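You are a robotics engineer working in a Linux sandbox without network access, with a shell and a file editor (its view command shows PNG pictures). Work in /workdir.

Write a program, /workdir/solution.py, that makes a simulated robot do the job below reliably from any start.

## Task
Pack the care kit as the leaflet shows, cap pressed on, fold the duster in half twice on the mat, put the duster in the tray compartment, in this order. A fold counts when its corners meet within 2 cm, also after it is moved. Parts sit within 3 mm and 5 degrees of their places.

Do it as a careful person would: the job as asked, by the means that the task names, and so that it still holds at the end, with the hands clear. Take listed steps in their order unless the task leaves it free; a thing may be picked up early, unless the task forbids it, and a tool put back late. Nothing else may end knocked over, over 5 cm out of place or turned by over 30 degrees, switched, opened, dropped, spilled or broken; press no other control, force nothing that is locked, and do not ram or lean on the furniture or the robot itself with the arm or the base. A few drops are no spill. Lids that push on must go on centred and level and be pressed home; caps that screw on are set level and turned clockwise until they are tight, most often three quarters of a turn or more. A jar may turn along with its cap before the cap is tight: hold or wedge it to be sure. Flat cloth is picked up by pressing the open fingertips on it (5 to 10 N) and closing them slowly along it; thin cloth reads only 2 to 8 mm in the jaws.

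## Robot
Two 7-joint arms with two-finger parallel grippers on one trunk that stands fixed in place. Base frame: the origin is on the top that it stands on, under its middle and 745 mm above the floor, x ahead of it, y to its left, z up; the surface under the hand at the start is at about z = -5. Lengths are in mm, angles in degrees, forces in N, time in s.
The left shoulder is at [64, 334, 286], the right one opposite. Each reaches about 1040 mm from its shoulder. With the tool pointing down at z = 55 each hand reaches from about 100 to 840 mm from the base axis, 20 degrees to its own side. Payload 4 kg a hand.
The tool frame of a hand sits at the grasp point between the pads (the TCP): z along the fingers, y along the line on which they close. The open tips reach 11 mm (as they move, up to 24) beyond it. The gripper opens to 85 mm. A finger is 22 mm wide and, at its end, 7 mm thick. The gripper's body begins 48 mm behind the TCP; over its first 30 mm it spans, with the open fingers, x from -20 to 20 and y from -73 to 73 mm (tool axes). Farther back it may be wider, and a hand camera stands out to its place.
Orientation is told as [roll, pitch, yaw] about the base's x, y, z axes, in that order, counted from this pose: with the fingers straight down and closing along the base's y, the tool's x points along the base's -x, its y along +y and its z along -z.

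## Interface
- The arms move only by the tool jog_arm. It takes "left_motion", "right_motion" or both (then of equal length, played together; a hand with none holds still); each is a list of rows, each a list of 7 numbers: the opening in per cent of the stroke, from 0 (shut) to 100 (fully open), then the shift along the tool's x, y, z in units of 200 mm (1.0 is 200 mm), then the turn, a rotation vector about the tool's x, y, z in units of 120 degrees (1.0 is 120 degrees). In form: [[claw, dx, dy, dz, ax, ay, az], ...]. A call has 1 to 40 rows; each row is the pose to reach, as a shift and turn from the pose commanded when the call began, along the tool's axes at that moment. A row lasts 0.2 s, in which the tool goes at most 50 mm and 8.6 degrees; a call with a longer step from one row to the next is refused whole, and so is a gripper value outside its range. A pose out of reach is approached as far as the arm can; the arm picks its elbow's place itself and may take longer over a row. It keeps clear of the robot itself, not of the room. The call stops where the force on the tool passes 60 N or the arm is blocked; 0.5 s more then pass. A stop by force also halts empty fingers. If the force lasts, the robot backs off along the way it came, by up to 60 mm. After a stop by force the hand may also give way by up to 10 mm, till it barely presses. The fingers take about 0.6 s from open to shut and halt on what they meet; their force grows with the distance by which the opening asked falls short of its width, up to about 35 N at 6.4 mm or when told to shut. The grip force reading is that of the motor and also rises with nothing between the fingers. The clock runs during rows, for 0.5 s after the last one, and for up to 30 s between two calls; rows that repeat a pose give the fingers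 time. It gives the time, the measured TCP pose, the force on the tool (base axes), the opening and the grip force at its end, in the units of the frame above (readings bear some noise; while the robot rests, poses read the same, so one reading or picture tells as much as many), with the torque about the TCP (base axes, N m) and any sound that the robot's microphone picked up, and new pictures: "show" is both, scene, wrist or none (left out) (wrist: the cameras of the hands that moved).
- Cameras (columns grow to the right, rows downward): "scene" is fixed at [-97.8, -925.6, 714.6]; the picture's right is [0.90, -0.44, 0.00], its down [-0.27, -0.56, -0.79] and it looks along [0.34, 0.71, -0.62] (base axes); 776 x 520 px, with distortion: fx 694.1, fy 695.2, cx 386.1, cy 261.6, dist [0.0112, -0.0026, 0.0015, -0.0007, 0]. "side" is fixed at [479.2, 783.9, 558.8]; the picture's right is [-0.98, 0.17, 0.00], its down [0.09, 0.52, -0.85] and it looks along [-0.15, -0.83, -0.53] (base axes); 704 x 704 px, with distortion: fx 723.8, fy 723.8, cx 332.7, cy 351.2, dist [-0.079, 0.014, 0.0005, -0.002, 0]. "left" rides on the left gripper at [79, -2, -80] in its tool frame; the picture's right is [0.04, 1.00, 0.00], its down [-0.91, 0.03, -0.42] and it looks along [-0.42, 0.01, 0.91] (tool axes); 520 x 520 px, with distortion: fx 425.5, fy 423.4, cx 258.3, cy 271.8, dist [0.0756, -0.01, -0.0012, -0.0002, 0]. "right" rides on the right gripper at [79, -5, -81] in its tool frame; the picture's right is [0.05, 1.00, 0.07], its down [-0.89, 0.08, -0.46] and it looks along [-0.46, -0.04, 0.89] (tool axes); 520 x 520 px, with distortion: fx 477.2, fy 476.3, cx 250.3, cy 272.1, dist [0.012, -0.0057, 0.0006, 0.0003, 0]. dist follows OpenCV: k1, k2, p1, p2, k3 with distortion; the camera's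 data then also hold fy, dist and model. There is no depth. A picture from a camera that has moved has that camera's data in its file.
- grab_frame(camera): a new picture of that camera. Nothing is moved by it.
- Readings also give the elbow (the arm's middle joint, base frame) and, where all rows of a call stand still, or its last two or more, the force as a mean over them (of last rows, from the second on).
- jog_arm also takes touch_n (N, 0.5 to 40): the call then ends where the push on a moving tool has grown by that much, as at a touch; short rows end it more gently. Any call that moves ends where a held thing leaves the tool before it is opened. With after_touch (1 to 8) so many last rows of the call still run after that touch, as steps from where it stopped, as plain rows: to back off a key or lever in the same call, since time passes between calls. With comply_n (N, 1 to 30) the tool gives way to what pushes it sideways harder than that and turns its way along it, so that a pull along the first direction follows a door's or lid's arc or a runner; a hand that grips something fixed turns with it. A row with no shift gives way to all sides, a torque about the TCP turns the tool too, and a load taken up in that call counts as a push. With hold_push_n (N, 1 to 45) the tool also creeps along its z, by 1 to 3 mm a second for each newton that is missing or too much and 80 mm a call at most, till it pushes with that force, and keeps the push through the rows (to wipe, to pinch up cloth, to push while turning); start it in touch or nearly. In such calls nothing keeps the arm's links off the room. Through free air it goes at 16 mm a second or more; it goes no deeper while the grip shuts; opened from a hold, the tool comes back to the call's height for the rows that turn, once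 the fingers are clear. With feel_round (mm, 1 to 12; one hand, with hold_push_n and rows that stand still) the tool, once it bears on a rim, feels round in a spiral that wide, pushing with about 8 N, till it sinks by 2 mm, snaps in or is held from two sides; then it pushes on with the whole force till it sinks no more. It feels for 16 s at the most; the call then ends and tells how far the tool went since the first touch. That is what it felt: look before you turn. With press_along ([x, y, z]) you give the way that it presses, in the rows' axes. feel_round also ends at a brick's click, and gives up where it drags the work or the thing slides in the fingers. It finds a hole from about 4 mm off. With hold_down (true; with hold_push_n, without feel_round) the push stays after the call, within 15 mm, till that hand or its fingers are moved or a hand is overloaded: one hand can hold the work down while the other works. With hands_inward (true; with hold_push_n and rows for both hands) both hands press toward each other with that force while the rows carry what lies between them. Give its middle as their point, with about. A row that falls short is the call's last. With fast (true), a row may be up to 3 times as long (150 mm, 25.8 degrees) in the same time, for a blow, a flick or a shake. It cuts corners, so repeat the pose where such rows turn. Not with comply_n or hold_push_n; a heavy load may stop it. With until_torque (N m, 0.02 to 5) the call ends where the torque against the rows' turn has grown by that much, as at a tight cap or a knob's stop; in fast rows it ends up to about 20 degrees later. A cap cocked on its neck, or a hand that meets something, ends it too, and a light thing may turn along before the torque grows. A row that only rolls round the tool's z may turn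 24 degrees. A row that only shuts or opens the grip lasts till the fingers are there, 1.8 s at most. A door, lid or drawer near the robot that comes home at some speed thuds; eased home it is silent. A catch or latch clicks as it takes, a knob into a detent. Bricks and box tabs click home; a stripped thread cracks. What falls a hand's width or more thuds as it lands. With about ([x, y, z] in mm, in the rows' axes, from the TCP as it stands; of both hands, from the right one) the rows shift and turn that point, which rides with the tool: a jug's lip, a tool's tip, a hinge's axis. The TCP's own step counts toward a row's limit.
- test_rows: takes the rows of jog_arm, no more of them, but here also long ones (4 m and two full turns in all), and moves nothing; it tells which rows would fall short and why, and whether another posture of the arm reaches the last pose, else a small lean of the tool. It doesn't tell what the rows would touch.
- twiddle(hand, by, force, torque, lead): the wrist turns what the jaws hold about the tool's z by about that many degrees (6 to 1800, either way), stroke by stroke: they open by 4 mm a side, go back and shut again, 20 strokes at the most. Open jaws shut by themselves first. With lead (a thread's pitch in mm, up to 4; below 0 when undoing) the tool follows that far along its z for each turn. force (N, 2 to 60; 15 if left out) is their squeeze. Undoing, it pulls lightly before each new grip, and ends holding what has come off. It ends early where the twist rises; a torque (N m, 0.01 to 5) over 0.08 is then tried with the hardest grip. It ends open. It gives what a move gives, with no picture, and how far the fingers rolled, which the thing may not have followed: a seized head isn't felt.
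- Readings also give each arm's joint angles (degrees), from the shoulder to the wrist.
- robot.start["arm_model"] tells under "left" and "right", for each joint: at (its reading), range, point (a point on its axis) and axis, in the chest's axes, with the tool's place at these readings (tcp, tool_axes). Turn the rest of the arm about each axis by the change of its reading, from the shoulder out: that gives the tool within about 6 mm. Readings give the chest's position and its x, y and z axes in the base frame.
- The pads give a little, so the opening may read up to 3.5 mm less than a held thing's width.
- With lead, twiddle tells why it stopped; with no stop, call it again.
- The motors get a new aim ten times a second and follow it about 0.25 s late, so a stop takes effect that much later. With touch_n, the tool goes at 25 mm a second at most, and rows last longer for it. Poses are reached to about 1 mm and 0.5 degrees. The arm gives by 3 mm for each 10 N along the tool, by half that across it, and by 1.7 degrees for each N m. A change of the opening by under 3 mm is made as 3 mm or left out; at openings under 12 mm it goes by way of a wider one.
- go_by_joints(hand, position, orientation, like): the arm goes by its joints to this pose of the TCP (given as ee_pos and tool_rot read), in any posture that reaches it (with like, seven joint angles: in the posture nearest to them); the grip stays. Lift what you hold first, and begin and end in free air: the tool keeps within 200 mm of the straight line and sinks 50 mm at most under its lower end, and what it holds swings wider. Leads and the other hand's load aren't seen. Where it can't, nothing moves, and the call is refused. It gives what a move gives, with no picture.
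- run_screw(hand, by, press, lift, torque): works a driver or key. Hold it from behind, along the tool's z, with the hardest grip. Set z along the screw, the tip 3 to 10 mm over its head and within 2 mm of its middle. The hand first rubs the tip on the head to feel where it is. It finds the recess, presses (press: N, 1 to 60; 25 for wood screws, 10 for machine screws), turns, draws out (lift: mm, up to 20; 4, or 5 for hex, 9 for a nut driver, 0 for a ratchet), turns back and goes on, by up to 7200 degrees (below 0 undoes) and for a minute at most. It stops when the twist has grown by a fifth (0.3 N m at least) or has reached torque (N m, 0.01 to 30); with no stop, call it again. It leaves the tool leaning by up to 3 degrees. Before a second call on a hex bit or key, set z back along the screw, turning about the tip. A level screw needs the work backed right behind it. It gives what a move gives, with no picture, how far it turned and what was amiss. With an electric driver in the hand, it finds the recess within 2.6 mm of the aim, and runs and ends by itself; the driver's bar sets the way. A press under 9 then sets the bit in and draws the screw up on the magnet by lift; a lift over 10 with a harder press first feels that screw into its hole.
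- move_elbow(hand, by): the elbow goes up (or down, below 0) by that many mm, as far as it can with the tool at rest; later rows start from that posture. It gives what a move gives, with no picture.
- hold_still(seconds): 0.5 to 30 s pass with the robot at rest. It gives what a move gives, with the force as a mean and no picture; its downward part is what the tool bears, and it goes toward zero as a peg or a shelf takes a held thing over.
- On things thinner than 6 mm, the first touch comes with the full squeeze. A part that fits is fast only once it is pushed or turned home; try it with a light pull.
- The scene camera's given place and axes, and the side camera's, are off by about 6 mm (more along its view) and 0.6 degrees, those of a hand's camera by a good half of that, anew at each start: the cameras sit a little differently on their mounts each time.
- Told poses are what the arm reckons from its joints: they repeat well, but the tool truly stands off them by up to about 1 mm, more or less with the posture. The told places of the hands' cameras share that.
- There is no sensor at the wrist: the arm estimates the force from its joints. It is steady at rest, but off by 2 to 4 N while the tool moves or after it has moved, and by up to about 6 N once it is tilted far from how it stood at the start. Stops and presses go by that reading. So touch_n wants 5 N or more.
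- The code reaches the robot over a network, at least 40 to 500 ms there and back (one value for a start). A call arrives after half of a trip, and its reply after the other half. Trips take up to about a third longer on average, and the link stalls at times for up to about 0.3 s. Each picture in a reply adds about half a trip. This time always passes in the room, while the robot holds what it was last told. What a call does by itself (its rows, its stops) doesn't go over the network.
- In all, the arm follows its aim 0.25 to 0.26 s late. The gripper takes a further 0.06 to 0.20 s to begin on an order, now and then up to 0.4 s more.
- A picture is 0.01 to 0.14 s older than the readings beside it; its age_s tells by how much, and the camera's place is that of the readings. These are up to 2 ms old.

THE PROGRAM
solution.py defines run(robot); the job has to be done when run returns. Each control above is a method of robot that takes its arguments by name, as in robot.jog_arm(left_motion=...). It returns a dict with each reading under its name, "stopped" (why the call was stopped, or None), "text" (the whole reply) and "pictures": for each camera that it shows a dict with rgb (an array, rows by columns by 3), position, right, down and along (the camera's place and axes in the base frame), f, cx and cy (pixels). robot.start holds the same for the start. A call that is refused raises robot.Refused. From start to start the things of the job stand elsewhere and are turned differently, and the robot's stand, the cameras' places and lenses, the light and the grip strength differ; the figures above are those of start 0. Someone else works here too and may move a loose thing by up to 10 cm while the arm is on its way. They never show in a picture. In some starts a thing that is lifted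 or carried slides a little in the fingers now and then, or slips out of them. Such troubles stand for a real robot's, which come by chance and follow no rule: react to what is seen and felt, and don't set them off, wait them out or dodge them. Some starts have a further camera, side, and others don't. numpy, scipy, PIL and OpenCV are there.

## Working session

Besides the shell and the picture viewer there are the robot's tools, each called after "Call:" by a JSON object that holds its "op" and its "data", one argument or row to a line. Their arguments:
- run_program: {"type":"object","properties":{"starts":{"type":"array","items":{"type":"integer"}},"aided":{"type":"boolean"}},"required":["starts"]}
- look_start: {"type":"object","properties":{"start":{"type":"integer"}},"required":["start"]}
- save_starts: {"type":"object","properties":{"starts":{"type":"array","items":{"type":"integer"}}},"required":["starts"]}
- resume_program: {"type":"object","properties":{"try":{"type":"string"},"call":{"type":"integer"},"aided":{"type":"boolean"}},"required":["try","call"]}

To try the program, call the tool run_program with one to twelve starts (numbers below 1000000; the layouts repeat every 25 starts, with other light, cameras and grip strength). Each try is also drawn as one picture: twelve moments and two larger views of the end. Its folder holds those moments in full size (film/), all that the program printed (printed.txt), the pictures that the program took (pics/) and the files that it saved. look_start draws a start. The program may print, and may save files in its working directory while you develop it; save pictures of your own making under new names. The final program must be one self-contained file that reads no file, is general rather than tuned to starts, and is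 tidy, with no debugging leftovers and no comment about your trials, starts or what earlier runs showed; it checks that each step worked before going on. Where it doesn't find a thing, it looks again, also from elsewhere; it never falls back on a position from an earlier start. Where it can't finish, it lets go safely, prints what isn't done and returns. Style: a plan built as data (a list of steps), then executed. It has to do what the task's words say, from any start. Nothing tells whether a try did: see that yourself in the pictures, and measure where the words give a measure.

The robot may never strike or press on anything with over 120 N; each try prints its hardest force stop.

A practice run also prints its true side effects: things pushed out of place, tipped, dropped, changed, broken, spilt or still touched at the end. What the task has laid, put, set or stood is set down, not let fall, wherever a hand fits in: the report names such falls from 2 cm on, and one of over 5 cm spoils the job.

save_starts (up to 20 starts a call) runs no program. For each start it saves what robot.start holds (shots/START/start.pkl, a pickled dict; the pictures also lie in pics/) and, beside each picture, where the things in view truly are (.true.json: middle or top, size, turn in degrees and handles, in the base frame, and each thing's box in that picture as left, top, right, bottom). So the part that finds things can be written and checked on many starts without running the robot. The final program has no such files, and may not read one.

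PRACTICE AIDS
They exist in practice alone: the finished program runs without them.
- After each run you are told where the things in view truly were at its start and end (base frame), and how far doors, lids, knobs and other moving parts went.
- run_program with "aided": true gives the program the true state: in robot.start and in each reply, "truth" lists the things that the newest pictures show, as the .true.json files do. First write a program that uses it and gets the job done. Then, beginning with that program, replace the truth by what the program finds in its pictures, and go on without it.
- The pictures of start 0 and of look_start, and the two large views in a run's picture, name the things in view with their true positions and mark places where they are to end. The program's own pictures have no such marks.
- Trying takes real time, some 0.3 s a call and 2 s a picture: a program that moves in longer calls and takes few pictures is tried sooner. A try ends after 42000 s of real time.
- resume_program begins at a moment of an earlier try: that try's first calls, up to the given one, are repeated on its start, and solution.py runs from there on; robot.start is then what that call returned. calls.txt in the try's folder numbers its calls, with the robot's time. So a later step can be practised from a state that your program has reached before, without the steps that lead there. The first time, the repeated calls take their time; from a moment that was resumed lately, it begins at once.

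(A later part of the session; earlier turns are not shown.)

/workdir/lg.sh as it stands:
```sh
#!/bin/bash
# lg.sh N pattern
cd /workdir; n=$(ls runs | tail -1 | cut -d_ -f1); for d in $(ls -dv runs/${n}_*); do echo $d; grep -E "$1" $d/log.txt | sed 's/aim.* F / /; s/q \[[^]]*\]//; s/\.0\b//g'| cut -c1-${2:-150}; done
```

Call:
{"op": "run_program", "data": {
  "starts": [2,5,7,10,15,16,18,21,23,24,150,26],
  "aided": true
}}

```text
start 2: the program ran to its end; ended at 575 s after 403 calls; force stops 0; side effects: none; picture: runs/032_start2/film.png
truly, at the start (base frame, mm): small wax tin middle [345.0, -414.0, 9.0], turned 54.0 degrees; cork block middle [473.0, -327.0, 12.0], turned -104.0 degrees; oil bottle middle [171.0, -362.0, 37.0], turned 139.0 degrees; wax brush middle [299.0, -345.0, 44.0], turned -90.0 degrees; beech wax stick middle [349.0, -345.0, 29.0], turned -90.0 degrees; walnut wax stick middle [249.0, -345.0, 29.0], turned -90.0 degrees; white wax stick middle [399.0, -345.0, 29.0], turned -90.0 degrees; bottle cap middle [255.0, -433.0, 4.0], turned -122.0 degrees; duster middle [385.0, 226.0, 0.0], its own corners [[237.0, 350.0, -1.0], [257.0, 80.0, -1.0], [534.0, 101.0, -1.0], [514.0, 371.0, -1.0]], 99% lying open; mat top [374.0, 205.0, -2.0], turned -90.0 degrees; tray compartment top [446.0, -110.0, 1.0], turned -92.0 degrees; wooden tray middle [376.0, -107.0, 10.0], turned -92.0 degrees; leaflet middle [660.0, 20.0, 128.0], turned -91.0 degrees
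truly, at the end (base frame, mm): small wax tin middle [312.0, -44.0, 25.0], turned 159.0 degrees; cork block middle [322.0, -108.0, 42.0], turned -2.0 degrees; oil bottle middle [313.0, -170.0, 43.0], turned -131.0 degrees; wax brush middle [249.0, -33.0, 46.0], turned -55.0 degrees; beech wax stick middle [246.0, -79.0, 31.0], turned -32.0 degrees; walnut wax stick middle [246.0, -125.0, 31.0], turned -32.0 degrees; white wax stick middle [243.0, -171.0, 31.0], turned -37.0 degrees; bottle cap middle [313.0, -170.0, 82.0], turned -77.0 degrees; duster middle [385.0, 226.0, 0.0], its own corners [[237.0, 350.0, -1.0], [257.0, 80.0, -1.0], [534.0, 101.0, -1.0], [514.0, 371.0, -1.0]], 99% lying open; mat top [374.0, 205.0, -2.0], turned -90.0 degrees; tray compartment top [446.0, -110.0, 1.0], turned -92.0 degrees; wooden tray middle [376.0, -107.0, 10.0], turned -92.0 degrees; leaflet middle [660.0, 20.0, 128.0], turned -91.0 degrees

start 5: the program ran to its end; ended at 651 s after 399 calls; force stops 0; side effects: none; picture: runs/032_start5/film.png
truly, at the start (base frame, mm): small wax tin middle [502.0, -208.0, 12.0], turned 178.0 degrees; cork block middle [349.0, -372.0, 15.0], turned -129.0 degrees; oil bottle middle [574.0, -225.0, 40.0], turned 164.0 degrees; wax brush middle [331.0, -317.0, 47.0], turned -84.0 degrees; beech wax stick middle [381.0, -312.0, 32.0], turned -84.0 degrees; walnut wax stick middle [282.0, -322.0, 32.0], turned -84.0 degrees; white wax stick middle [431.0, -306.0, 32.0], turned -84.0 degrees; bottle cap middle [258.0, -371.0, 6.0], turned 93.0 degrees; duster middle [331.0, 259.0, 2.0], its own corners [[161.0, 352.0, 1.0], [233.0, 91.0, 1.0], [501.0, 165.0, 1.0], [429.0, 427.0, 1.0]], 99% lying open; mat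 top [346.0, 238.0, 1.0], turned -84.0 degrees; tray compartment top [446.0, -64.0, 4.0], turned -81.0 degrees; leaflet middle [660.0, 66.0, 131.0], turned -84.0 degrees; wooden tray middle [377.0, -75.0, 13.0], turned -81.0 degrees
truly, at the end (base frame, mm): small wax tin middle [302.0, -26.0, 28.0], turned -93.0 degrees; cork block middle [324.0, -86.0, 45.0], turned 9.0 degrees; oil bottle middle [328.0, -149.0, 46.0], turned -171.0 degrees; wax brush middle [238.0, -27.0, 49.0], turned -29.0 degrees; beech wax stick middle [246.0, -72.0, 34.0], turned -14.0 degrees; walnut wax stick middle [252.0, -118.0, 34.0], turned -41.0 degrees; white wax stick middle [260.0, -163.0, 34.0], turned -50.0 degrees; bottle cap middle [328.0, -149.0, 85.0], turned -140.0 degrees; duster middle [331.0, 259.0, 2.0], its own corners [[161.0, 352.0, 1.0], [233.0, 91.0, 1.0], [501.0, 165.0, 1.0], [429.0, 427.0, 1.0]], 99% lying open; mat top [346.0, 238.0, 1.0], turned -84.0 degrees; tray compartment top [446.0, -64.0, 4.0], turned -81.0 degrees; wooden tray middle [377.0, -75.0, 13.0], turned -81.0 degrees; leaflet middle [660.0, 66.0, 131.0], turned -84.0 degrees

start 7: the program ran to its end; ended at 858 s after 487 calls; force stops 0; side effects: none; picture: runs/032_start7/film.png
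truly, at the start (base frame, mm): small wax tin middle [237.0, -485.0, 5.0], turned 178.0 degrees; cork block middle [141.0, -407.0, 8.0], turned 171.0 degrees; oil bottle middle [282.0, -328.0, 33.0], turned 82.0 degrees; wax brush middle [314.0, -399.0, 40.0], turned -84.0 degrees; beech wax stick middle [265.0, -404.0, 25.0], turned -84.0 degrees; walnut wax stick middle [414.0, -389.0, 25.0], turned -84.0 degrees; white wax stick middle [364.0, -394.0, 25.0], turned -84.0 degrees; bottle cap middle [397.0, -294.0, 0.0], turned 71.0 degrees; duster middle [328.0, 136.0, -5.0], its own corners [[173.0, 252.0, -5.0], [208.0, -16.0, -5.0], [483.0, 19.0, -5.0], [448.0, 288.0, -5.0]], 100% lying open; mat top [332.0, 156.0, -6.0], turned -84.0 degrees; tray compartment top [429.0, -149.0, -3.0], turned -85.0 degrees; wooden tray middle [359.0, -155.0, 6.0], turned -85.0 degrees; leaflet middle [645.0, -18.0, 124.0], turned -84.0 degrees
truly, at the end (base frame, mm): small wax tin middle [289.0, -101.0, 21.0], turned -84.0 degrees; cork block middle [304.0, -163.0, 38.0], turned 5.0 degrees; oil bottle middle [305.0, -225.0, 39.0], turned 93.0 degrees; wax brush middle [224.0, -97.0, 42.0], turned -25.0 degrees; beech wax stick middle [228.0, -142.0, 27.0], turned -25.0 degrees; walnut wax stick middle [231.0, -189.0, 27.0], turned -26.0 degrees; white wax stick middle [235.0, -234.0, 27.0], turned -45.0 degrees; bottle cap middle [305.0, -225.0, 79.0], turned 36.0 degrees; duster middle [328.0, 136.0, -5.0], its own corners [[173.0, 252.0, -5.0], [208.0, -16.0, -5.0], [483.0, 19.0, -5.0], [448.0, 288.0, -5.0]], 100% lying open; mat top [332.0, 156.0, -6.0], turned -84.0 degrees; tray compartment top [429.0, -149.0, -3.0], turned -85.0 degrees; wooden tray middle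 [359.0, -155.0, 6.0], turned -85.0 degrees; leaflet middle [645.0, -18.0, 124.0], turned -84.0 degrees

start 10: the program ran to its end; ended at 677 s after 436 calls; force stops 0; side effects: none; picture: runs/032_start10/film.png
truly, at the start (base frame, mm): small wax tin middle [209.0, -405.0, 10.0], turned 169.0 degrees; cork block middle [277.0, -437.0, 13.0], turned -106.0 degrees; oil bottle middle [94.0, -238.0, 38.0], turned -163.0 degrees; wax brush middle [226.0, -324.0, 45.0], turned -92.0 degrees; beech wax stick middle [276.0, -326.0, 30.0], turned -92.0 degrees; walnut wax stick middle [375.0, -329.0, 30.0], turned -92.0 degrees; white wax stick middle [325.0, -327.0, 30.0], turned -92.0 degrees; bottle cap middle [571.0, -228.0, 5.0], turned 144.0 degrees; duster middle [355.0, 252.0, 1.0], its own corners [[203.0, 372.0, 0.0], [230.0, 103.0, 0.0], [506.0, 130.0, 0.0], [479.0, 400.0, 0.0]], 98% lying open; mat top [369.0, 222.0, -1.0], turned -92.0 degrees; tray compartment top [423.0, -126.0, 2.0], turned -95.0 degrees; wooden tray middle [353.0, -120.0, 11.0], turned -95.0 degrees; leaflet middle [655.0, 26.0, 129.0], turned -92.0 degrees
truly, at the end (base frame, mm): small wax tin middle [291.0, -53.0, 26.0], turned -117.0 degrees; cork block middle [297.0, -116.0, 43.0], turned -5.0 degrees; oil bottle middle [285.0, -179.0, 44.0], turned -155.0 degrees; wax brush middle [228.0, -38.0, 47.0], turned -32.0 degrees; beech wax stick middle [223.0, -84.0, 32.0], turned -35.0 degrees; walnut wax stick middle [220.0, -129.0, 32.0], turned -48.0 degrees; white wax stick middle [254.0, -236.0, 3.0], turned -100.0 degrees; bottle cap middle [285.0, -179.0, 83.0], turned -115.0 degrees; duster middle [355.0, 252.0, 1.0], its own corners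 [[203.0, 372.0, 0.0], [230.0, 103.0, 0.0], [506.0, 130.0, 0.0], [479.0, 400.0, 0.0]], 98% lying open; mat top [369.0, 222.0, -1.0], turned -92.0 degrees; tray compartment top [421.0, -124.0, 2.0], turned -95.0 degrees; wooden tray middle [352.0, -118.0, 11.0], turned -95.0 degrees; leaflet middle [655.0, 26.0, 129.0], turned -92.0 degrees

start 15: the program ran to its end; ended at 647 s after 410 calls; force stops 0; side effects: none; picture: runs/032_start15/film.png
truly, at the start (base frame, mm): small wax tin middle [273.0, -333.0, 6.0], turned -3.0 degrees; cork block middle [442.0, -377.0, 9.0], turned 138.0 degrees; oil bottle middle [611.0, -395.0, 34.0], turned 23.0 degrees; wax brush middle [394.0, -405.0, 41.0], turned -87.0 degrees; beech wax stick middle [244.0, -413.0, 26.0], turned -87.0 degrees; walnut wax stick middle [344.0, -408.0, 26.0], turned -87.0 degrees; white wax stick middle [294.0, -411.0, 26.0], turned -87.0 degrees; bottle cap middle [86.0, -409.0, 0.0], turned -18.0 degrees; duster middle [336.0, 127.0, -4.0], its own corners [[183.0, 245.0, -5.0], [212.0, -23.0, -5.0], [488.0, 6.0, -5.0], [460.0, 276.0, -5.0]], 100% lying open; mat top [337.0, 143.0, -5.0], turned -87.0 degrees; tray compartment top [426.0, -170.0, -2.0], turned -87.0 degrees; wooden tray middle [356.0, -174.0, 7.0], turned -87.0 degrees; leaflet middle [641.0, -42.0, 124.0], turned -87.0 degrees
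truly, at the end (base frame, mm): small wax tin middle [287.0, -117.0, 22.0], turned 76.0 degrees; cork block middle [303.0, -179.0, 39.0], turned -177.0 degrees; oil bottle middle [299.0, -242.0, 40.0], turned 43.0 degrees; wax brush middle [222.0, -112.0, 43.0], turned -26.0 degrees; beech wax stick middle [225.0, -158.0, 28.0], turned -16.0 degrees; walnut wax stick middle [227.0, -204.0, 28.0], turned -26.0 degrees; white wax stick middle [230.0, -250.0, 28.0], turned -46.0 degrees; bottle cap middle [299.0, -242.0, 78.0], turned 98.0 degrees; duster middle [336.0, 127.0, -4.0], its own corners [[183.0, 245.0, -5.0], [212.0, -23.0, -5.0], [488.0, 6.0, -5.0], [460.0, 276.0, -5.0]], 100% lying open; mat top [337.0, 143.0, -5.0], turned -87.0 degrees; tray compartment top [426.0, -170.0, -2.0], turned -87.0 degrees; wooden tray middle [356.0, -174.0, 7.0], turned -87.0 degrees; leaflet middle [641.0, -42.0, 124.0], turned -87.0 degrees

start 16: the program ran to its end; ended at 561 s after 394 calls; force stops 0; side effects: none; picture: runs/032_start16/film.png
truly, at the start (base frame, mm): small wax tin middle [211.0, -667.0, 11.0], turned 131.0 degrees; cork block middle [379.0, -515.0, 14.0], turned 151.0 degrees; oil bottle middle [508.0, -544.0, 39.0], turned -63.0 degrees; wax brush middle [237.0, -578.0, 46.0], turned -91.0 degrees; beech wax stick middle [337.0, -579.0, 31.0], turned -91.0 degrees; walnut wax stick middle [387.0, -580.0, 31.0], turned -91.0 degrees; white wax stick middle [287.0, -579.0, 31.0], turned -91.0 degrees; bottle cap middle [109.0, -485.0, 5.0], turned 130.0 degrees; duster middle [362.0, -45.0, 1.0], its own corners [[204.0, 66.0, 0.0], [246.0, -201.0, 0.0], [520.0, -158.0, 0.0], [478.0, 110.0, 0.0]], 99% lying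 open; mat top [368.0, -30.0, 0.0], turned -91.0 degrees; tray compartment top [430.0, -340.0, 3.0], turned -91.0 degrees; leaflet middle [652.0, -207.0, 129.0], turned -92.0 degrees; wooden tray middle [360.0, -339.0, 12.0], turned -91.0 degrees
truly, at the end (base frame, mm): small wax tin middle [296.0, -277.0, 27.0], turned -151.0 degrees; cork block middle [307.0, -341.0, 44.0], turned 179.0 degrees; oil bottle middle [300.0, -404.0, 45.0], turned -38.0 degrees; wax brush middle [231.0, -268.0, 48.0], turned -23.0 degrees; beech wax stick middle [231.0, -314.0, 33.0], turned -41.0 degrees; walnut wax stick middle [229.0, -360.0, 33.0], turned -50.0 degrees; white wax stick middle [229.0, -405.0, 33.0], turned -81.0 degrees; bottle cap middle [300.0, -404.0, 85.0], turned 176.0 degrees; duster middle [362.0, -45.0, 1.0], its own corners [[204.0, 66.0, 0.0], [246.0, -201.0, 0.0], [520.0, -158.0, 0.0], [478.0, 110.0, 0.0]], 99% lying open; mat top [368.0, -30.0, 0.0], turned -91.0 degrees; tray compartment top [430.0, -340.0, 3.0], turned -91.0 degrees; wooden tray middle [360.0, -339.0, 12.0], turned -91.0 degrees

start 18: the program ran to its end; ended at 691 s after 465 calls; force stops 0; side effects: none; picture: runs/032_start18/film.png
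truly, at the start (base frame, mm): small wax tin middle [519.0, -257.0, 7.0], turned -101.0 degrees; cork block middle [213.0, -293.0, 10.0], turned 66.0 degrees; oil bottle middle [359.0, -273.0, 35.0], turned 131.0 degrees; wax brush middle [185.0, -344.0, 42.0], turned -88.0 degrees; beech wax stick middle [335.0, -340.0, 27.0], turned -88.0 degrees; walnut wax stick middle [235.0, -343.0, 27.0], turned -88.0 degrees; white wax stick middle [285.0, -341.0, 27.0], turned -88.0 degrees; bottle cap middle [392.0, -395.0, 2.0], turned 71.0 degrees; duster middle [309.0, 195.0, -3.0], its own corners [[151.0, 307.0, -3.0], [192.0, 40.0, -3.0], [466.0, 82.0, -3.0], [425.0, 350.0, -3.0]], 99% lying open; mat top [294.0, 209.0, -4.0], turned -88.0 degrees; tray compartment top [376.0, -118.0, -1.0], turned -95.0 degrees; leaflet middle [594.0, 13.0, 126.0], turned -88.0 degrees; wooden tray middle [306.0, -113.0, 8.0], turned -95.0 degrees
truly, at the end (base frame, mm): small wax tin middle [245.0, -47.0, 23.0], turned 16.0 degrees; cork block middle [251.0, -110.0, 40.0], turned -5.0 degrees; oil bottle middle [240.0, -174.0, 41.0], turned 168.0 degrees; wax brush middle [181.0, -344.0, 51.0], turned -77.0 degrees; beech wax stick middle [178.0, -78.0, 29.0], turned -25.0 degrees; walnut wax stick middle [175.0, -124.0, 29.0], turned -36.0 degrees; white wax stick middle [171.0, -170.0, 29.0], turned -55.0 degrees; bottle cap middle [240.0, -174.0, 80.0], turned 113.0 degrees; duster middle [309.0, 195.0, -3.0], its own corners [[151.0, 307.0, -3.0], [192.0, 40.0, -3.0], [466.0, 82.0, -3.0], [425.0, 350.0, -3.0]], 99% lying open; tray compartment top [376.0, -118.0, -1.0], turned -95.0 degrees; wooden tray middle [306.0, -112.0, 8.0], turned -95.0 degrees; leaflet middle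 [594.0, 13.0, 126.0], turned -88.0 degrees

start 21: the program ran to its end; ended at 666 s after 416 calls; force stops 0; side effects: none; picture: runs/032_start21/film.png
truly, at the start (base frame, mm): small wax tin middle [402.0, -576.0, 9.0], turned -110.0 degrees; cork block middle [722.0, -370.0, 12.0], turned -97.0 degrees; oil bottle middle [710.0, -221.0, 37.0], turned -122.0 degrees; wax brush middle [594.0, -456.0, 44.0], turned -45.0 degrees; beech wax stick middle [664.0, -385.0, 29.0], turned -45.0 degrees; walnut wax stick middle [629.0, -420.0, 29.0], turned -45.0 degrees; white wax stick middle [559.0, -492.0, 29.0], turned -45.0 degrees; bottle cap middle [683.0, -489.0, 3.0], turned -124.0 degrees; duster middle [285.0, -27.0, -1.0], its own corners [[93.0, -50.0, -2.0], [303.0, -220.0, -2.0], [478.0, -5.0, -2.0], [267.0, 166.0, -2.0]], 100% lying open; mat top [254.0, -17.0, -2.0], turned -45.0 degrees; tray compartment top [520.0, -190.0, 1.0], turned -45.0 degrees; leaflet middle [599.0, 54.0, 128.0], turned -44.0 degrees; wooden tray middle [470.0, -239.0, 10.0], turned -45.0 degrees
truly, at the end (base frame, mm): small wax tin middle [381.0, -244.0, 25.0], turned -60.0 degrees; cork block middle [434.0, -281.0, 42.0], turned -135.0 degrees; oil bottle middle [474.0, -329.0, 43.0], turned -117.0 degrees; wax brush middle [329.0, -282.0, 46.0], turned -10.0 degrees; beech wax stick middle [362.0, -315.0, 31.0], turned -34.0 degrees; walnut wax stick middle [395.0, -348.0, 31.0], turned -55.0 degrees; white wax stick middle [427.0, -380.0, 31.0], turned -54.0 degrees; bottle cap middle [474.0, -329.0, 82.0], turned -97.0 degrees; duster middle [285.0, -27.0, -1.0], its own corners [[93.0, -50.0, -2.0], [303.0, -220.0, -2.0], [478.0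, -5.0, -2.0], [267.0, 166.0, -2.0]], 100% lying open; mat top [254.0, -17.0, -2.0], turned -45.0 degrees; tray compartment top [520.0, -190.0, 1.0], turned -45.0 degrees; wooden tray middle [470.0, -239.0, 10.0], turned -45.0 degrees; leaflet middle [599.0, 54.0, 128.0], turned -44.0 degrees

start 23: the program ran to its end; ended at 600 s after 382 calls; force stops 0; side effects: none; picture: runs/032_start23/film.png
truly, at the start (base frame, mm): small wax tin middle [323.0, -269.0, 5.0], turned -74.0 degrees; cork block middle [478.0, -354.0, 8.0], turned -57.0 degrees; oil bottle middle [193.0, -392.0, 33.0], turned -46.0 degrees; wax brush middle [233.0, -327.0, 40.0], turned -94.0 degrees; beech wax stick middle [283.0, -330.0, 25.0], turned -94.0 degrees; walnut wax stick middle [184.0, -324.0, 25.0], turned -94.0 degrees; white wax stick middle [333.0, -334.0, 25.0], turned -94.0 degrees; bottle cap middle [95.0, -235.0, -1.0], turned -36.0 degrees; duster middle [355.0, 242.0, -5.0], its own corners [[211.0, 371.0, -6.0], [221.0, 101.0, -6.0], [499.0, 111.0, -6.0], [488.0, 382.0, -6.0]], 99% lying open; mat top [343.0, 217.0, -6.0], turned -94.0 degrees; tray compartment top [394.0, -112.0, -3.0], turned -88.0 degrees; leaflet middle [623.0, -6.0, 123.0], turned -94.0 degrees; wooden tray middle [324.0, -115.0, 6.0], turned -88.0 degrees
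truly, at the end (base frame, mm): small wax tin middle [257.0, -56.0, 21.0], turned -78.0 degrees; cork block middle [271.0, -120.0, 38.0], turned 1.0 degrees; oil bottle middle [267.0, -183.0, 39.0], turned 56.0 degrees; wax brush middle [193.0, -49.0, 42.0], turned -32.0 degrees; beech wax stick middle [195.0, -95.0, 27.0], turned -29.0 degrees; walnut wax stick middle [196.0, -141.0, 27.0], turned -49.0 degrees; white wax stick middle [197.0, -187.0, 27.0], turned -49.0 degrees; bottle cap middle [267.0, -183.0, 77.0], turned -66.0 degrees; duster middle [355.0, 242.0, -5.0], its own corners [[211.0, 371.0, -6.0], [221.0, 101.0, -6.0], [499.0, 111.0, -6.0], [488.0, 382.0, -6.0]], 99% lying open; mat top [343.0, 217.0, -6.0], turned -94.0 degrees; tray compartment top [395.0, -113.0, -3.0], turned -89.0 degrees; wooden tray middle [325.0, -115.0, 6.0], turned -89.0 degrees; leaflet middle [623.0, -6.0, 123.0], turned -94.0 degrees

start 24: the program ran to its end; ended at 808 s after 521 calls; force stops 0; side effects: none; picture: runs/032_start24/film.png
truly, at the start (base frame, mm): small wax tin middle [454.0, -326.0, 6.0], turned -38.0 degrees; cork block middle [390.0, -493.0, 9.0], turned -175.0 degrees; oil bottle middle [381.0, -287.0, 34.0], turned 4.0 degrees; wax brush middle [269.0, -361.0, 41.0], turned -93.0 degrees; beech wax stick middle [319.0, -363.0, 26.0], turned -93.0 degrees; walnut wax stick middle [219.0, -358.0, 26.0], turned -93.0 degrees; white wax stick middle [369.0, -366.0, 26.0], turned -93.0 degrees; bottle cap middle [3.0, -241.0, 0.0], turned 21.0 degrees; duster middle [369.0, 156.0, -4.0], its own corners [[217.0, 274.0, -5.0], [245.0, 6.0, -5.0], [522.0, 35.0, -5.0], [493.0, 305.0, -5.0]], 99% lying open; mat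 top [371.0, 185.0, -5.0], turned -93.0 degrees; tray compartment top [433.0, -139.0, -2.0], turned -91.0 degrees; leaflet middle [655.0, -35.0, 124.0], turned -93.0 degrees; wooden tray middle [363.0, -137.0, 7.0], turned -91.0 degrees
truly, at the end (base frame, mm): small wax tin middle [298.0, -75.0, 22.0], turned 10.0 degrees; cork block middle [309.0, -138.0, 39.0], turned -1.0 degrees; oil bottle middle [302.0, -201.0, 40.0], turned 38.0 degrees; wax brush middle [305.0, -370.0, 18.0], turned -104.0 degrees; beech wax stick middle [233.0, -111.0, 28.0], turned -41.0 degrees; walnut wax stick middle [232.0, -157.0, 28.0], turned -31.0 degrees; white wax stick middle [231.0, -203.0, 28.0], turned -51.0 degrees; bottle cap middle [148.0, -138.0, 3.0], turned -123.0 degrees; duster middle [369.0, 156.0, -4.0], its own corners [[217.0, 274.0, -5.0], [245.0, 6.0, -5.0], [522.0, 35.0, -5.0], [493.0, 305.0, -5.0]], 99% lying open; mat top [371.0, 185.0, -5.0], turned -93.0 degrees; tray compartment top [432.0, -137.0, -2.0], turned -91.0 degrees; wooden tray middle [362.0, -136.0, 7.0], turned -91.0 degrees; leaflet middle [655.0, -35.0, 124.0], turned -93.0 degrees

start 150: the program ran to its end; ended at 579 s after 389 calls; force stops 0; side effects: ck cap on the floor; picture: runs/032_start150/film.png
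truly, at the start (base frame, mm): small wax tin middle [188.0, -312.0, 9.0], turned 12.0 degrees; cork block middle [263.0, -353.0, 12.0], turned -151.0 degrees; oil bottle middle [489.0, -401.0, 37.0], turned 14.0 degrees; wax brush middle [296.0, -426.0, 44.0], turned -85.0 degrees; beech wax stick middle [396.0, -418.0, 29.0], turned -85.0 degrees; walnut wax stick middle [446.0, -413.0, 29.0], turned -85.0 degrees; white wax stick middle [346.0, -422.0, 29.0], turned -85.0 degrees; bottle cap middle [341.0, -558.0, 4.0], turned 50.0 degrees; duster middle [384.0, 146.0, 0.0], its own corners [[222.0, 251.0, -1.0], [274.0, -15.0, -1.0], [547.0, 39.0, -1.0], [495.0, 305.0, -1.0]], 99% lying open; mat top [373.0, 133.0, -2.0], turned -85.0 degrees; tray compartment top [469.0, -161.0, 1.0], turned -82.0 degrees; leaflet middle [680.0, -34.0, 128.0], turned -85.0 degrees; wooden tray middle [400.0, -171.0, 10.0], turned -82.0 degrees
truly, at the end (base frame, mm): small wax tin middle [326.0, -120.0, 25.0], turned 39.0 degrees; cork block middle [346.0, -182.0, 42.0], turned 8.0 degrees; oil bottle middle [350.0, -244.0, 43.0], turned 23.0 degrees; wax brush middle [262.0, -121.0, 46.0], turned -4.0 degrees; beech wax stick middle [268.0, -166.0, 31.0], turned -22.0 degrees; walnut wax stick middle [275.0, -212.0, 31.0], turned -52.0 degrees; white wax stick middle [280.0, -257.0, 31.0], turned -52.0 degrees; bottle cap middle [-115.0, -1546.0, -733.0], turned 29.0 degrees; duster middle [384.0, 146.0, 0.0], its own corners [[222.0, 251.0, -1.0], [274.0, -15.0, -1.0], [547.0, 39.0, -1.0], [495.0, 305.0, -1.0]], 99% lying open; mat top [373.0, 133.0, -2.0], turned -85.0 degrees; tray compartment top [469.0, -161.0, 1.0], turned -82.0 degrees; wooden tray middle [400.0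, -171.0, 10.0], turned -82.0 degrees; leaflet middle [680.0, -34.0, 128.0], turned -85.0 degrees

start 26: the program ran to its end; ended at 842 s after 461 calls; force stops 0; side effects: none; picture: runs/032_start26/film.png
truly, at the start (base frame, mm): small wax tin middle [361.0, -411.0, 13.0], turned 154.0 degrees; cork block middle [204.0, -286.0, 16.0], turned -180.0 degrees; oil bottle middle [379.0, -287.0, 41.0], turned -136.0 degrees; wax brush middle [241.0, -361.0, 48.0], turned -92.0 degrees; beech wax stick middle [391.0, -367.0, 33.0], turned -92.0 degrees; walnut wax stick middle [341.0, -365.0, 33.0], turned -92.0 degrees; white wax stick middle [291.0, -363.0, 33.0], turned -92.0 degrees; bottle cap middle [134.0, -371.0, 8.0], turned -102.0 degrees; duster middle [373.0, 199.0, 3.0], its own corners [[229.0, 327.0, 3.0], [240.0, 57.0, 3.0], [518.0, 69.0, 3.0], [506.0, 340.0, 3.0]], 99% lying open; mat top [386.0, 184.0, 2.0], turned -92.0 degrees; tray compartment top [447.0, -146.0, 5.0], turned -93.0 degrees; leaflet middle [667.0, -22.0, 132.0], turned -92.0 degrees; wooden tray middle [377.0, -143.0, 14.0], turned -93.0 degrees
truly, at the end (base frame, mm): small wax tin middle [315.0, -79.0, 29.0], turned -62.0 degrees; cork block middle [323.0, -142.0, 46.0], turned 177.0 degrees; oil bottle middle [314.0, -204.0, 47.0], turned -152.0 degrees; wax brush middle [252.0, -66.0, 50.0], turned -38.0 degrees; beech wax stick middle [248.0, -112.0, 35.0], turned -43.0 degrees; walnut wax stick middle [246.0, -158.0, 35.0], turned -33.0 degrees; white wax stick middle [244.0, -203.0, 35.0], turned -43.0 degrees; bottle cap middle [314.0, -204.0, 86.0], turned -50.0 degrees; duster middle [373.0, 199.0, 3.0], its own corners [[229.0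, 327.0, 3.0], [240.0, 57.0, 3.0], [518.0, 69.0, 3.0], [506.0, 340.0, 3.0]], 99% lying open; mat top [386.0, 184.0, 2.0], turned -92.0 degrees; tray compartment top [447.0, -147.0, 5.0], turned -93.0 degrees; wooden tray middle [377.0, -143.0, 14.0], turned -93.0 degrees; leaflet middle [667.0, -22.0, 132.0], turned -92.0 degrees
```

```bash
cd /workdir; ./lg.sh 'REP|TROUB|REFUS|NOVIEW|LOOKF' 200 | sed 's/REP //; s/, /,/g' | grep -v '^gap' | tr '\n' ';' | sed 's/;plan/|/g; s/runs/\nruns/g; s/;tw//g'; echo; grep CAP runs/032_start{2,16}/log.txt | cut -c5-; grep -hiE 'click|sound|thud|heard' runs/032_*/log.txt | sed 's/.* q //' | cut -c1-200 | head -5
```

```text
runs/032_start2| small  (0,);hov [0,0,2] 0;peck 0 -10.6;end [-65.2,60.8,-14] 0| cork b (0,);hov [0,-1,3] 0;peck 17 0.1;end [-53.9,-2.9,0] 0| oil bo (-30,);hov [-1,0,3] 0;peck 0 -24.3;end [-59.8,-65.1,-24] 0| bottle (-10,);hov [0,1,4] 0;peck 2 -11.1;pull -15 57;end [-60.8,-65.2,48] 0| white  (-5,);hov [-1,-1,3] 0;peck 1 -23.2;end [-130.7,-68.6,-24] 0| walnut (-15,);hov [1,0,3] 0;peck 0 -24.2;end [-129.3,-22.5,-24] 0| beech  (0,);hov [-1,-1,3] 0;peck 0 -23.7;end [-130.9,23.4,-24] 0| wax br (-5,) 9 -10 13 -10 17 -11 21 -10 27 0;hov [2,1,-8] 1;peck 0 -12.4;end [-129.5,69.5,-24] 0;
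runs/032_start5| small  (0,);hov [0,0,1] 1;peck 0 -10.9;end [-66.4,60.1,-14] 0| cork b (-30,);hov [0,0,3] 0;peck 17 -0.4;end [-54.1,-2.6,0] 0| oil bo (0,);hov [0,-1,3] 0;peck 0 -24.2;end [-60,-65.4,-24] 0| bottle (-30,);hov [0,0,2] 0;peck 0 -9.7;pull -15 57;end [-60,-65.4,48] 0| white  (-5,);hov [1,-1,4] 0;peck 0 -24.3;end [-129.3,-68.6,-24] 0| walnut (-10,);hov [1,-1,2] 0;peck 0 -23.7;end [-130.2,-22.9,-24] 0| beech  (0,);hov [0,0,2] 0;peck 0 -23.9;end [-129.1,22.5,-24] 0| wax br (0,) 8 -12 13 -13 17 -11 23 0;hov [-1,-2,-5] 3;peck 0 -16.8;end [-129.8,69.2,-24] 0;
runs/032_start7| small  (-10,);moved [15,-69,0]| small  (0,);hov [0,0,3] 0;peck 0 -10.3;end [-65,59.9,-14] 0| cork b (-40,);hov [1,-1,3] 0;peck 17 -0;end [-54.5,-3.3,0] 0| oil bo (-10,);hov [0,0,3] 0;peck 0 -23.5;end [-59.9,-65,-24] 0| bottle (0,);hov [0,0,3] 1;peck 0 -10.3;pull -24 61;end [-59.9,-65,49] 0| white  (-15,);hov [0,1,2] 0;peck 0 -24.3;end [-129.4,-68,-24] 0| walnut (-10,);hov [1,0,3] 0;peck 0 -24.2;end [-130.5,-22.7,-24] 0| beech  (-10,);hov [1,0,4] 0;peck 0 -24.7;end [-129.5,23.4,-24] 0| wax br (-5,) 8 -11 12 -12 16 -9 21 -9 25 -7 30 -4;DROP  [315.4,-399.4,138];now [314,-399,46] 0| wax br (-5,) 9 -8 12 -10 18 -7 22 -7 26 -5 30 -5;DROP  [315.8,-399.4,139.9];now [314,-399,49] 1| wax br (-5,) 9 -11 13 -10 19 -1;hov [1,2,-4] 2;peck 0 -17.3;end [-129.4,69.5,-24] 0;
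runs/032_start10;NOVIEW survey| small  (-25,);hov [-1,0,3] 0;peck 5 -10.3;end [-66.5,60.4,-14] 0| cork b (-10,);hov [-1,0,3] 1;peck 17 0.6;end [-54,-2.7,0] 0| oil bo (-35,);hov [0,0,4] 1;peck 0 -23.8;end [-59.4,-66.4,-24] 0;NOVIEW close:bottle cap;NOVIEW close:bottle cap| bottle (-5,);hov [0,1,3] 0;peck 0 -10.9;pull -12 60;end [-59.4,-66.4,49] 0| white  (-10,);DROP e held thing left the tool; th [281.4,-229.8,157.7];NOVIEW lost:white wax stick;now [254,-236,3] 90;fallen [254,-236,3] 90| walnut (-5,);hov [0,2,3] 0;peck 5 -24.5;end [-130.5,-23.5,-24] 0| beech  (-10,);hov [0,1,4] 1;peck 0 -24.1;end [-130.5,22.7,-24] 0| wax br (-20,) 8 -12 13 -11 16 -11 24 -2;hov [-2,-1,-4] 2;peck 0 -17;end [-130.5,68.9,-24] 0;
runs/032_start15| small  (-15,);hov [0,2,2] 0;peck 5 -10.8;end [-65.9,60.5,-14] 0| cork b (0,);moved [69,71,0]| cork b (0,);hov [1,0,2] 0;peck 17 1.1;end [-53.2,-2.2,0] 0| oil bo (-5,);hov [0,0,2] 1;peck 0 -23;end [-59.5,-66,-24] 0| bottle (-40,);hov [-1,0,2] 0;peck 0 -10.5;pull -15 57;end [-60.5,-64.9,48] 0| white  (-15,);hov [0,0,3] 0;peck 0 -24.5;end [-129.8,-69.3,-24] 0| walnut (-10,);hov [0,1,2] 0;peck 0 -23.7;end [-130.3,-22.2,-24] 0| beech  (-15,);hov [0,0,2] 0;peck 0 -24;end [-130,22.8,-24] 0| wax br (0,);hov [0,0,3] 0;peck 0 -23.5;end [-130.6,68.9,-24] 0;
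runs/032_start16| small  (-10,);hov [0,1,3] 0;peck 4 -11.1;end [-66.1,59.9,-14] 0| cork b (0,);hov [0,0,1] 0;peck 17 0.5;end [-53,-2.9,0] 0| oil bo (-5,);hov [1,-1,2] 1;peck 0 -23.4;end [-58.9,-66,-24] 0| bottle (-25,);hov [1,0,2] 0;peck 0 -9.9;pull -24 60;end [-58.9,-66,49] 0| white  (-15,);hov [0,1,3] 1;peck 1 -23.9;end [-129.8,-68.3,-24] 0| walnut (-20,);hov [-1,0,3] 0;peck 0 -23.6;end [-130.6,-23.3,-24] 0| beech  (-20,);hov [0,0,2] 0;peck 0 -23.7;end [-129.4,22.7,-24] 0| wax br (-20,) 8 -11 12 -13 16 -14 23 -2;hov [5,1,-6] 6;peck 0 -4.6;end [-130.2,68.7,-24] 1;
runs/032_start18;NOVIEW survey;NOVIEW close:small wax tin| small  (0,);hov [0,0,3] 1;peck 0 -11.3;end [-66.5,60.4,-14] 0| cork b (-35,);hov [-1,0,3] 0;peck 17 -0.1;end [-55.1,-1.8,0] 0| oil bo (-10,);hov [0,0,-2] 0;peck 0 -17.6;end [-59.5,-65.4,-24] 0| bottle (-5,);hov [0,0,3] 0;peck 0 -10.4;pull -12 60;end [-59.4,-66.4,48] 0| white  (-15,);hov [1,0,3] 0;peck 0 -23.7;end [-129.5,-68.5,-24] 0| walnut (-20,);hov [2,1,3] 0;peck 0 -24;end [-129.5,-22.4,-24] 0| beech  (0,);hov [1,1,3] 0;peck 4 -24.3;end [-130.5,22.7,-24] 0| wax br (-30,) 10 -7;DROP  [192.1,-345.1,140.5];NOVIEW lost:wax brush;now [185,-344,44] 0| wax br (-30,) 10 -8;DROP  [191.8,-344.4,139];NOVIEW lost:wax brush;now [185,-344,46] 1| wax br (-30,) 10 -5 14 -7 18 -7 22 -6 26 -3 29 -8;DROP  [192.5,-344.2,128];NOVIEW lost:wax brush;now [181,-344,51] 6;
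runs/032_start21;NOVIEW survey| small  (0,);hov [0,0,2] 0;peck 0 -10.3;end [-65.8,60.1,-14] 0;NOVIEW close:cork block| cork b (0,);hov [-1,-1,3] 0;peck 17 -0.8;end [-55.9,-3.5,0] 0;NOVIEW close:oil bottle;NOVIEW close:oil bottle| oil bo (0,);hov [-1,0,3] 0;peck 0 -24.5;end [-60.1,-65.8,-24] 0| bottle (0,);DROP  [683.1,-489.3,66.6];NOVIEW lost:bottle cap;now [677,-488,3] 0| bottle (0,);moved [-27,-55,0]| bottle (0,);hov [1,-1,4] 0;peck 0 -10.8;pull -19 54;end [-60.8,-65.1,48] 0| white  (0,);hov [0,0,3] 1;peck 0 -24.6;end [-130.1,-69.3,-24] 0| walnut (0,);hov [1,0,3] 0;peck 0 -23.9;end [-130.1,-24,-24] 0| beech  (0,);hov [0,0,3] 0;peck 0 -23.9;end [-130.1,22.6,-24] 0| wax br (0,) 7 -10 12 -8 19 0;hov [0,-1,1] 1;peck 0 -21.7;end [-130.1,69.3,-24] 0;
runs/032_start23| small  (-5,);hov [1,0,1] 0;peck 0 -11.2;end [-65.9,60.3,-14] 0| cork b (0,);hov [1,0,1] 0;peck 17 0.5;end [-54.1,-3.1,0] 0| oil bo (-25,);hov [1,0,2] 0;peck 0 -23.3;end [-59.3,-66,-24] 0| bottle (-35,);hov [1,0,3] 0;peck 0 -10.7;pull -14 58;end [-58.3,-66,48] 0| white  (-15,);hov [1,0,3] 0;peck 0 -24.4;end [-129.5,-69.5,-24] 0| walnut (-25,);hov [0,0,3] 0;peck 0 -24.4;end [-129.9,-22.5,-24] 0| beech  (-10,);hov [1,0,3] 0;peck 0 -24.9;end [-129.3,22.5,-24] 0| wax br (-20,) 8 -8 12 -7 16 -8 23 4;hov [3,6,-6] 6;peck 0 -6.4;end [-128.6,70.5,-24] 0;
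runs/032_start24| small  (0,);hov [0,1,3] 0;peck 4 -11.1;end [-66.1,60.9,-14] 0| cork b (0,);hov [0,0,1] 0;peck 17 0.1;end [-54,-2.9,0] 0| oil bo (0,);hov [0,0,3] 0;peck 0 -24.4;end [-59.9,-65.1,-24] 0| bottle (-35,);DROP  [-1,-234.5,66];now [148,-138,3] 90;fallen [148,-138,3] 90| white  (-10,);hov [0,0,4] 0;peck 0 -24.5;end [-130.8,-70.3,-24] 0| walnut (-15,);DROP e held thing left the tool; th [256.7,-278.6,153.1];now [249,-294,22] 0| walnut (-15,);hov [-1,1,2] 1;peck 0 -24.2;end [-130.6,-23.3,-24] 0| beech  (-5,);hov [1,1,3] 0;peck 4 -24.6;end [-130.4,22.7,-24] 0| wax br (-15,) 9 -10 12 -10 16 -10 21 -6 26 -7 29 -6;DROP  [272.4,-361.9,139.9];now [268,-361,51] 1| wax br (-10,) 9 0;hov [72,-305,-16] 89;DROP  [235,-62.5,86];now [305,-370,18] 89;fallen [305,-370,18] 89;
runs/032_start26| small  (0,);hov [0,0,3] 0;peck 0 -10.3;end [-66.3,60.6,-14] 0| cork b (-35,);hov [0,0,3] 0;peck 17 -0.3;end [-54,-1.8,0] 0| oil bo (0,);hov [0,0,3] 1;peck 0 -23.9;end [-58.7,-65.2,-24] 0| bottle (-35,);hov [0,1,3] 0;peck 3 -10.7;pull -15 57;end [-59.7,-64.2,48] 0| white  (-10,);hov [0,1,3] 0;peck 0 -23.9;end [-129.6,-67.9,-24] 0| walnut (-5,);hov [-1,-1,3] 0;peck 0 -23.9;end [-130,-22.8,-24] 0| beech  (0,);hov [0,-1,4] 0;peck 0 -24.7;end [-130.3,22.2,-24] 0| wax br (-20,) 8 -10 12 -11 16 -12 24 0;hov [5,5,-1] 8;peck 13 -9.6;end [-128.8,69.4,-24] 1;
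runs/032_start150| small  (-30,);hov [0,0,3] 0;peck 4 -9.6;end [-66.2,60.8,-14] 0| cork b (-30,);hov [0,-1,3] 0;peck 17 0.1;end [-55,-3.4,0] 0| oil bo (0,);hov [0,-1,3] 0;peck 0 -23.8;end [-59.8,-66.3,-24] 0| bottle (0,);DROP e held thing left the tool; th [384.9,-423,129.2];now [-115,-1546,-733] 90;NOVIEW close:bottle cap;NOVIEW close:bottle cap;fallen [-115,-1546,-733] 90| white  (-10,);hov [0,-1,3] 0;peck 0 -23.7;end [-130.8,-68.5,-24] 0| walnut (-5,);hov [0,0,4] 0;peck 0 -24;end [-129.5,-23.2,-24] 0| beech  (-5,);hov [0,0,4] 0;peck 0 -24.7;end [-130,23.3,-24] 0| wax br (-5,) 8 -12 13 -9 19 0;hov [-1,0,2] 0;peck 0 -21.7;end [-129.7,68.7,-24] 0;
/032_start2/log.txt:CAP 0 [0.2, 0.7, 0.9] [0.5, -0.8, 0.7] 22.9
/032_start2/log.txt:CAP 2 [0.3, 0.7, 0.8] [-0.3, -1.1, 5.4] 22.9
/032_start2/log.txt:CAP 4 [0.2, 0.5, 0.6] [-0.3, -0.6, 10.1] 22.9
/032_start2/log.txt:CAP 6 [0.1, 0.9, 0.5] [0.1, -2.7, 16.7] 22.9
/032_start2/log.txt:CAP 9 [0.5, 1.0, -0.9] [-1.0, -1.9, 18.4] 22.9
/032_start2/log.txt:CAP 12 [0.3, 1.0, -3.0] [-2.0, -4.8, 24.6] 22.4
/032_start2/log.txt:CAP 15 [0.4, 0.9, -4.3] [-2.4, -3.9, 25.9] 22.4
/032_start16/log.txt:CAP 0 [0.1, -0.3, 2.1] [-0.4, 3.2, -0.4] 22.8
/032_start16/log.txt:CAP 2 [0.2, -0.4, 2.0] [-0.6, 3.2, 4.6] 22.8
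/032_start16/log.txt:CAP 4 [0.4, -0.4, 1.9] [-1.0, 3.3, 10.0] 22.8
/032_start16/log.txt:CAP 6 [0.7, -0.7, 1.5] [-1.3, 3.6, 14.6] 22.8
/032_start16/log.txt:CAP 9 [0.7, -0.7, -0.0] [-0.4, 2.9, 18.7] 22.8
/032_start16/log.txt:CAP 12 [0.9, -0.2, -1.4] [-1.3, 3.2, 22.4] 22.4
/032_start16/log.txt:CAP 15 [0.8, -0.3, -3.8] [1.9, 3.4, 22.1] 22.4
[32, 20, -1, 130, 1, 36, 0] ['heard: snap']
[23, 12, -1, 126, 0, 52, -5] ['heard: thud', 'stopped (right hand): the held thing left the tool; the commanded pose is now the measured one']
[20, 44, -1, 102, 2, 75, 0] ['heard: snap']
[-16, 19, 0, 122, 1, 39, -2] ['heard: thud, thud, thud']
[38, 18, -3, 136, 1, 31, -4] ['heard: snap']
```

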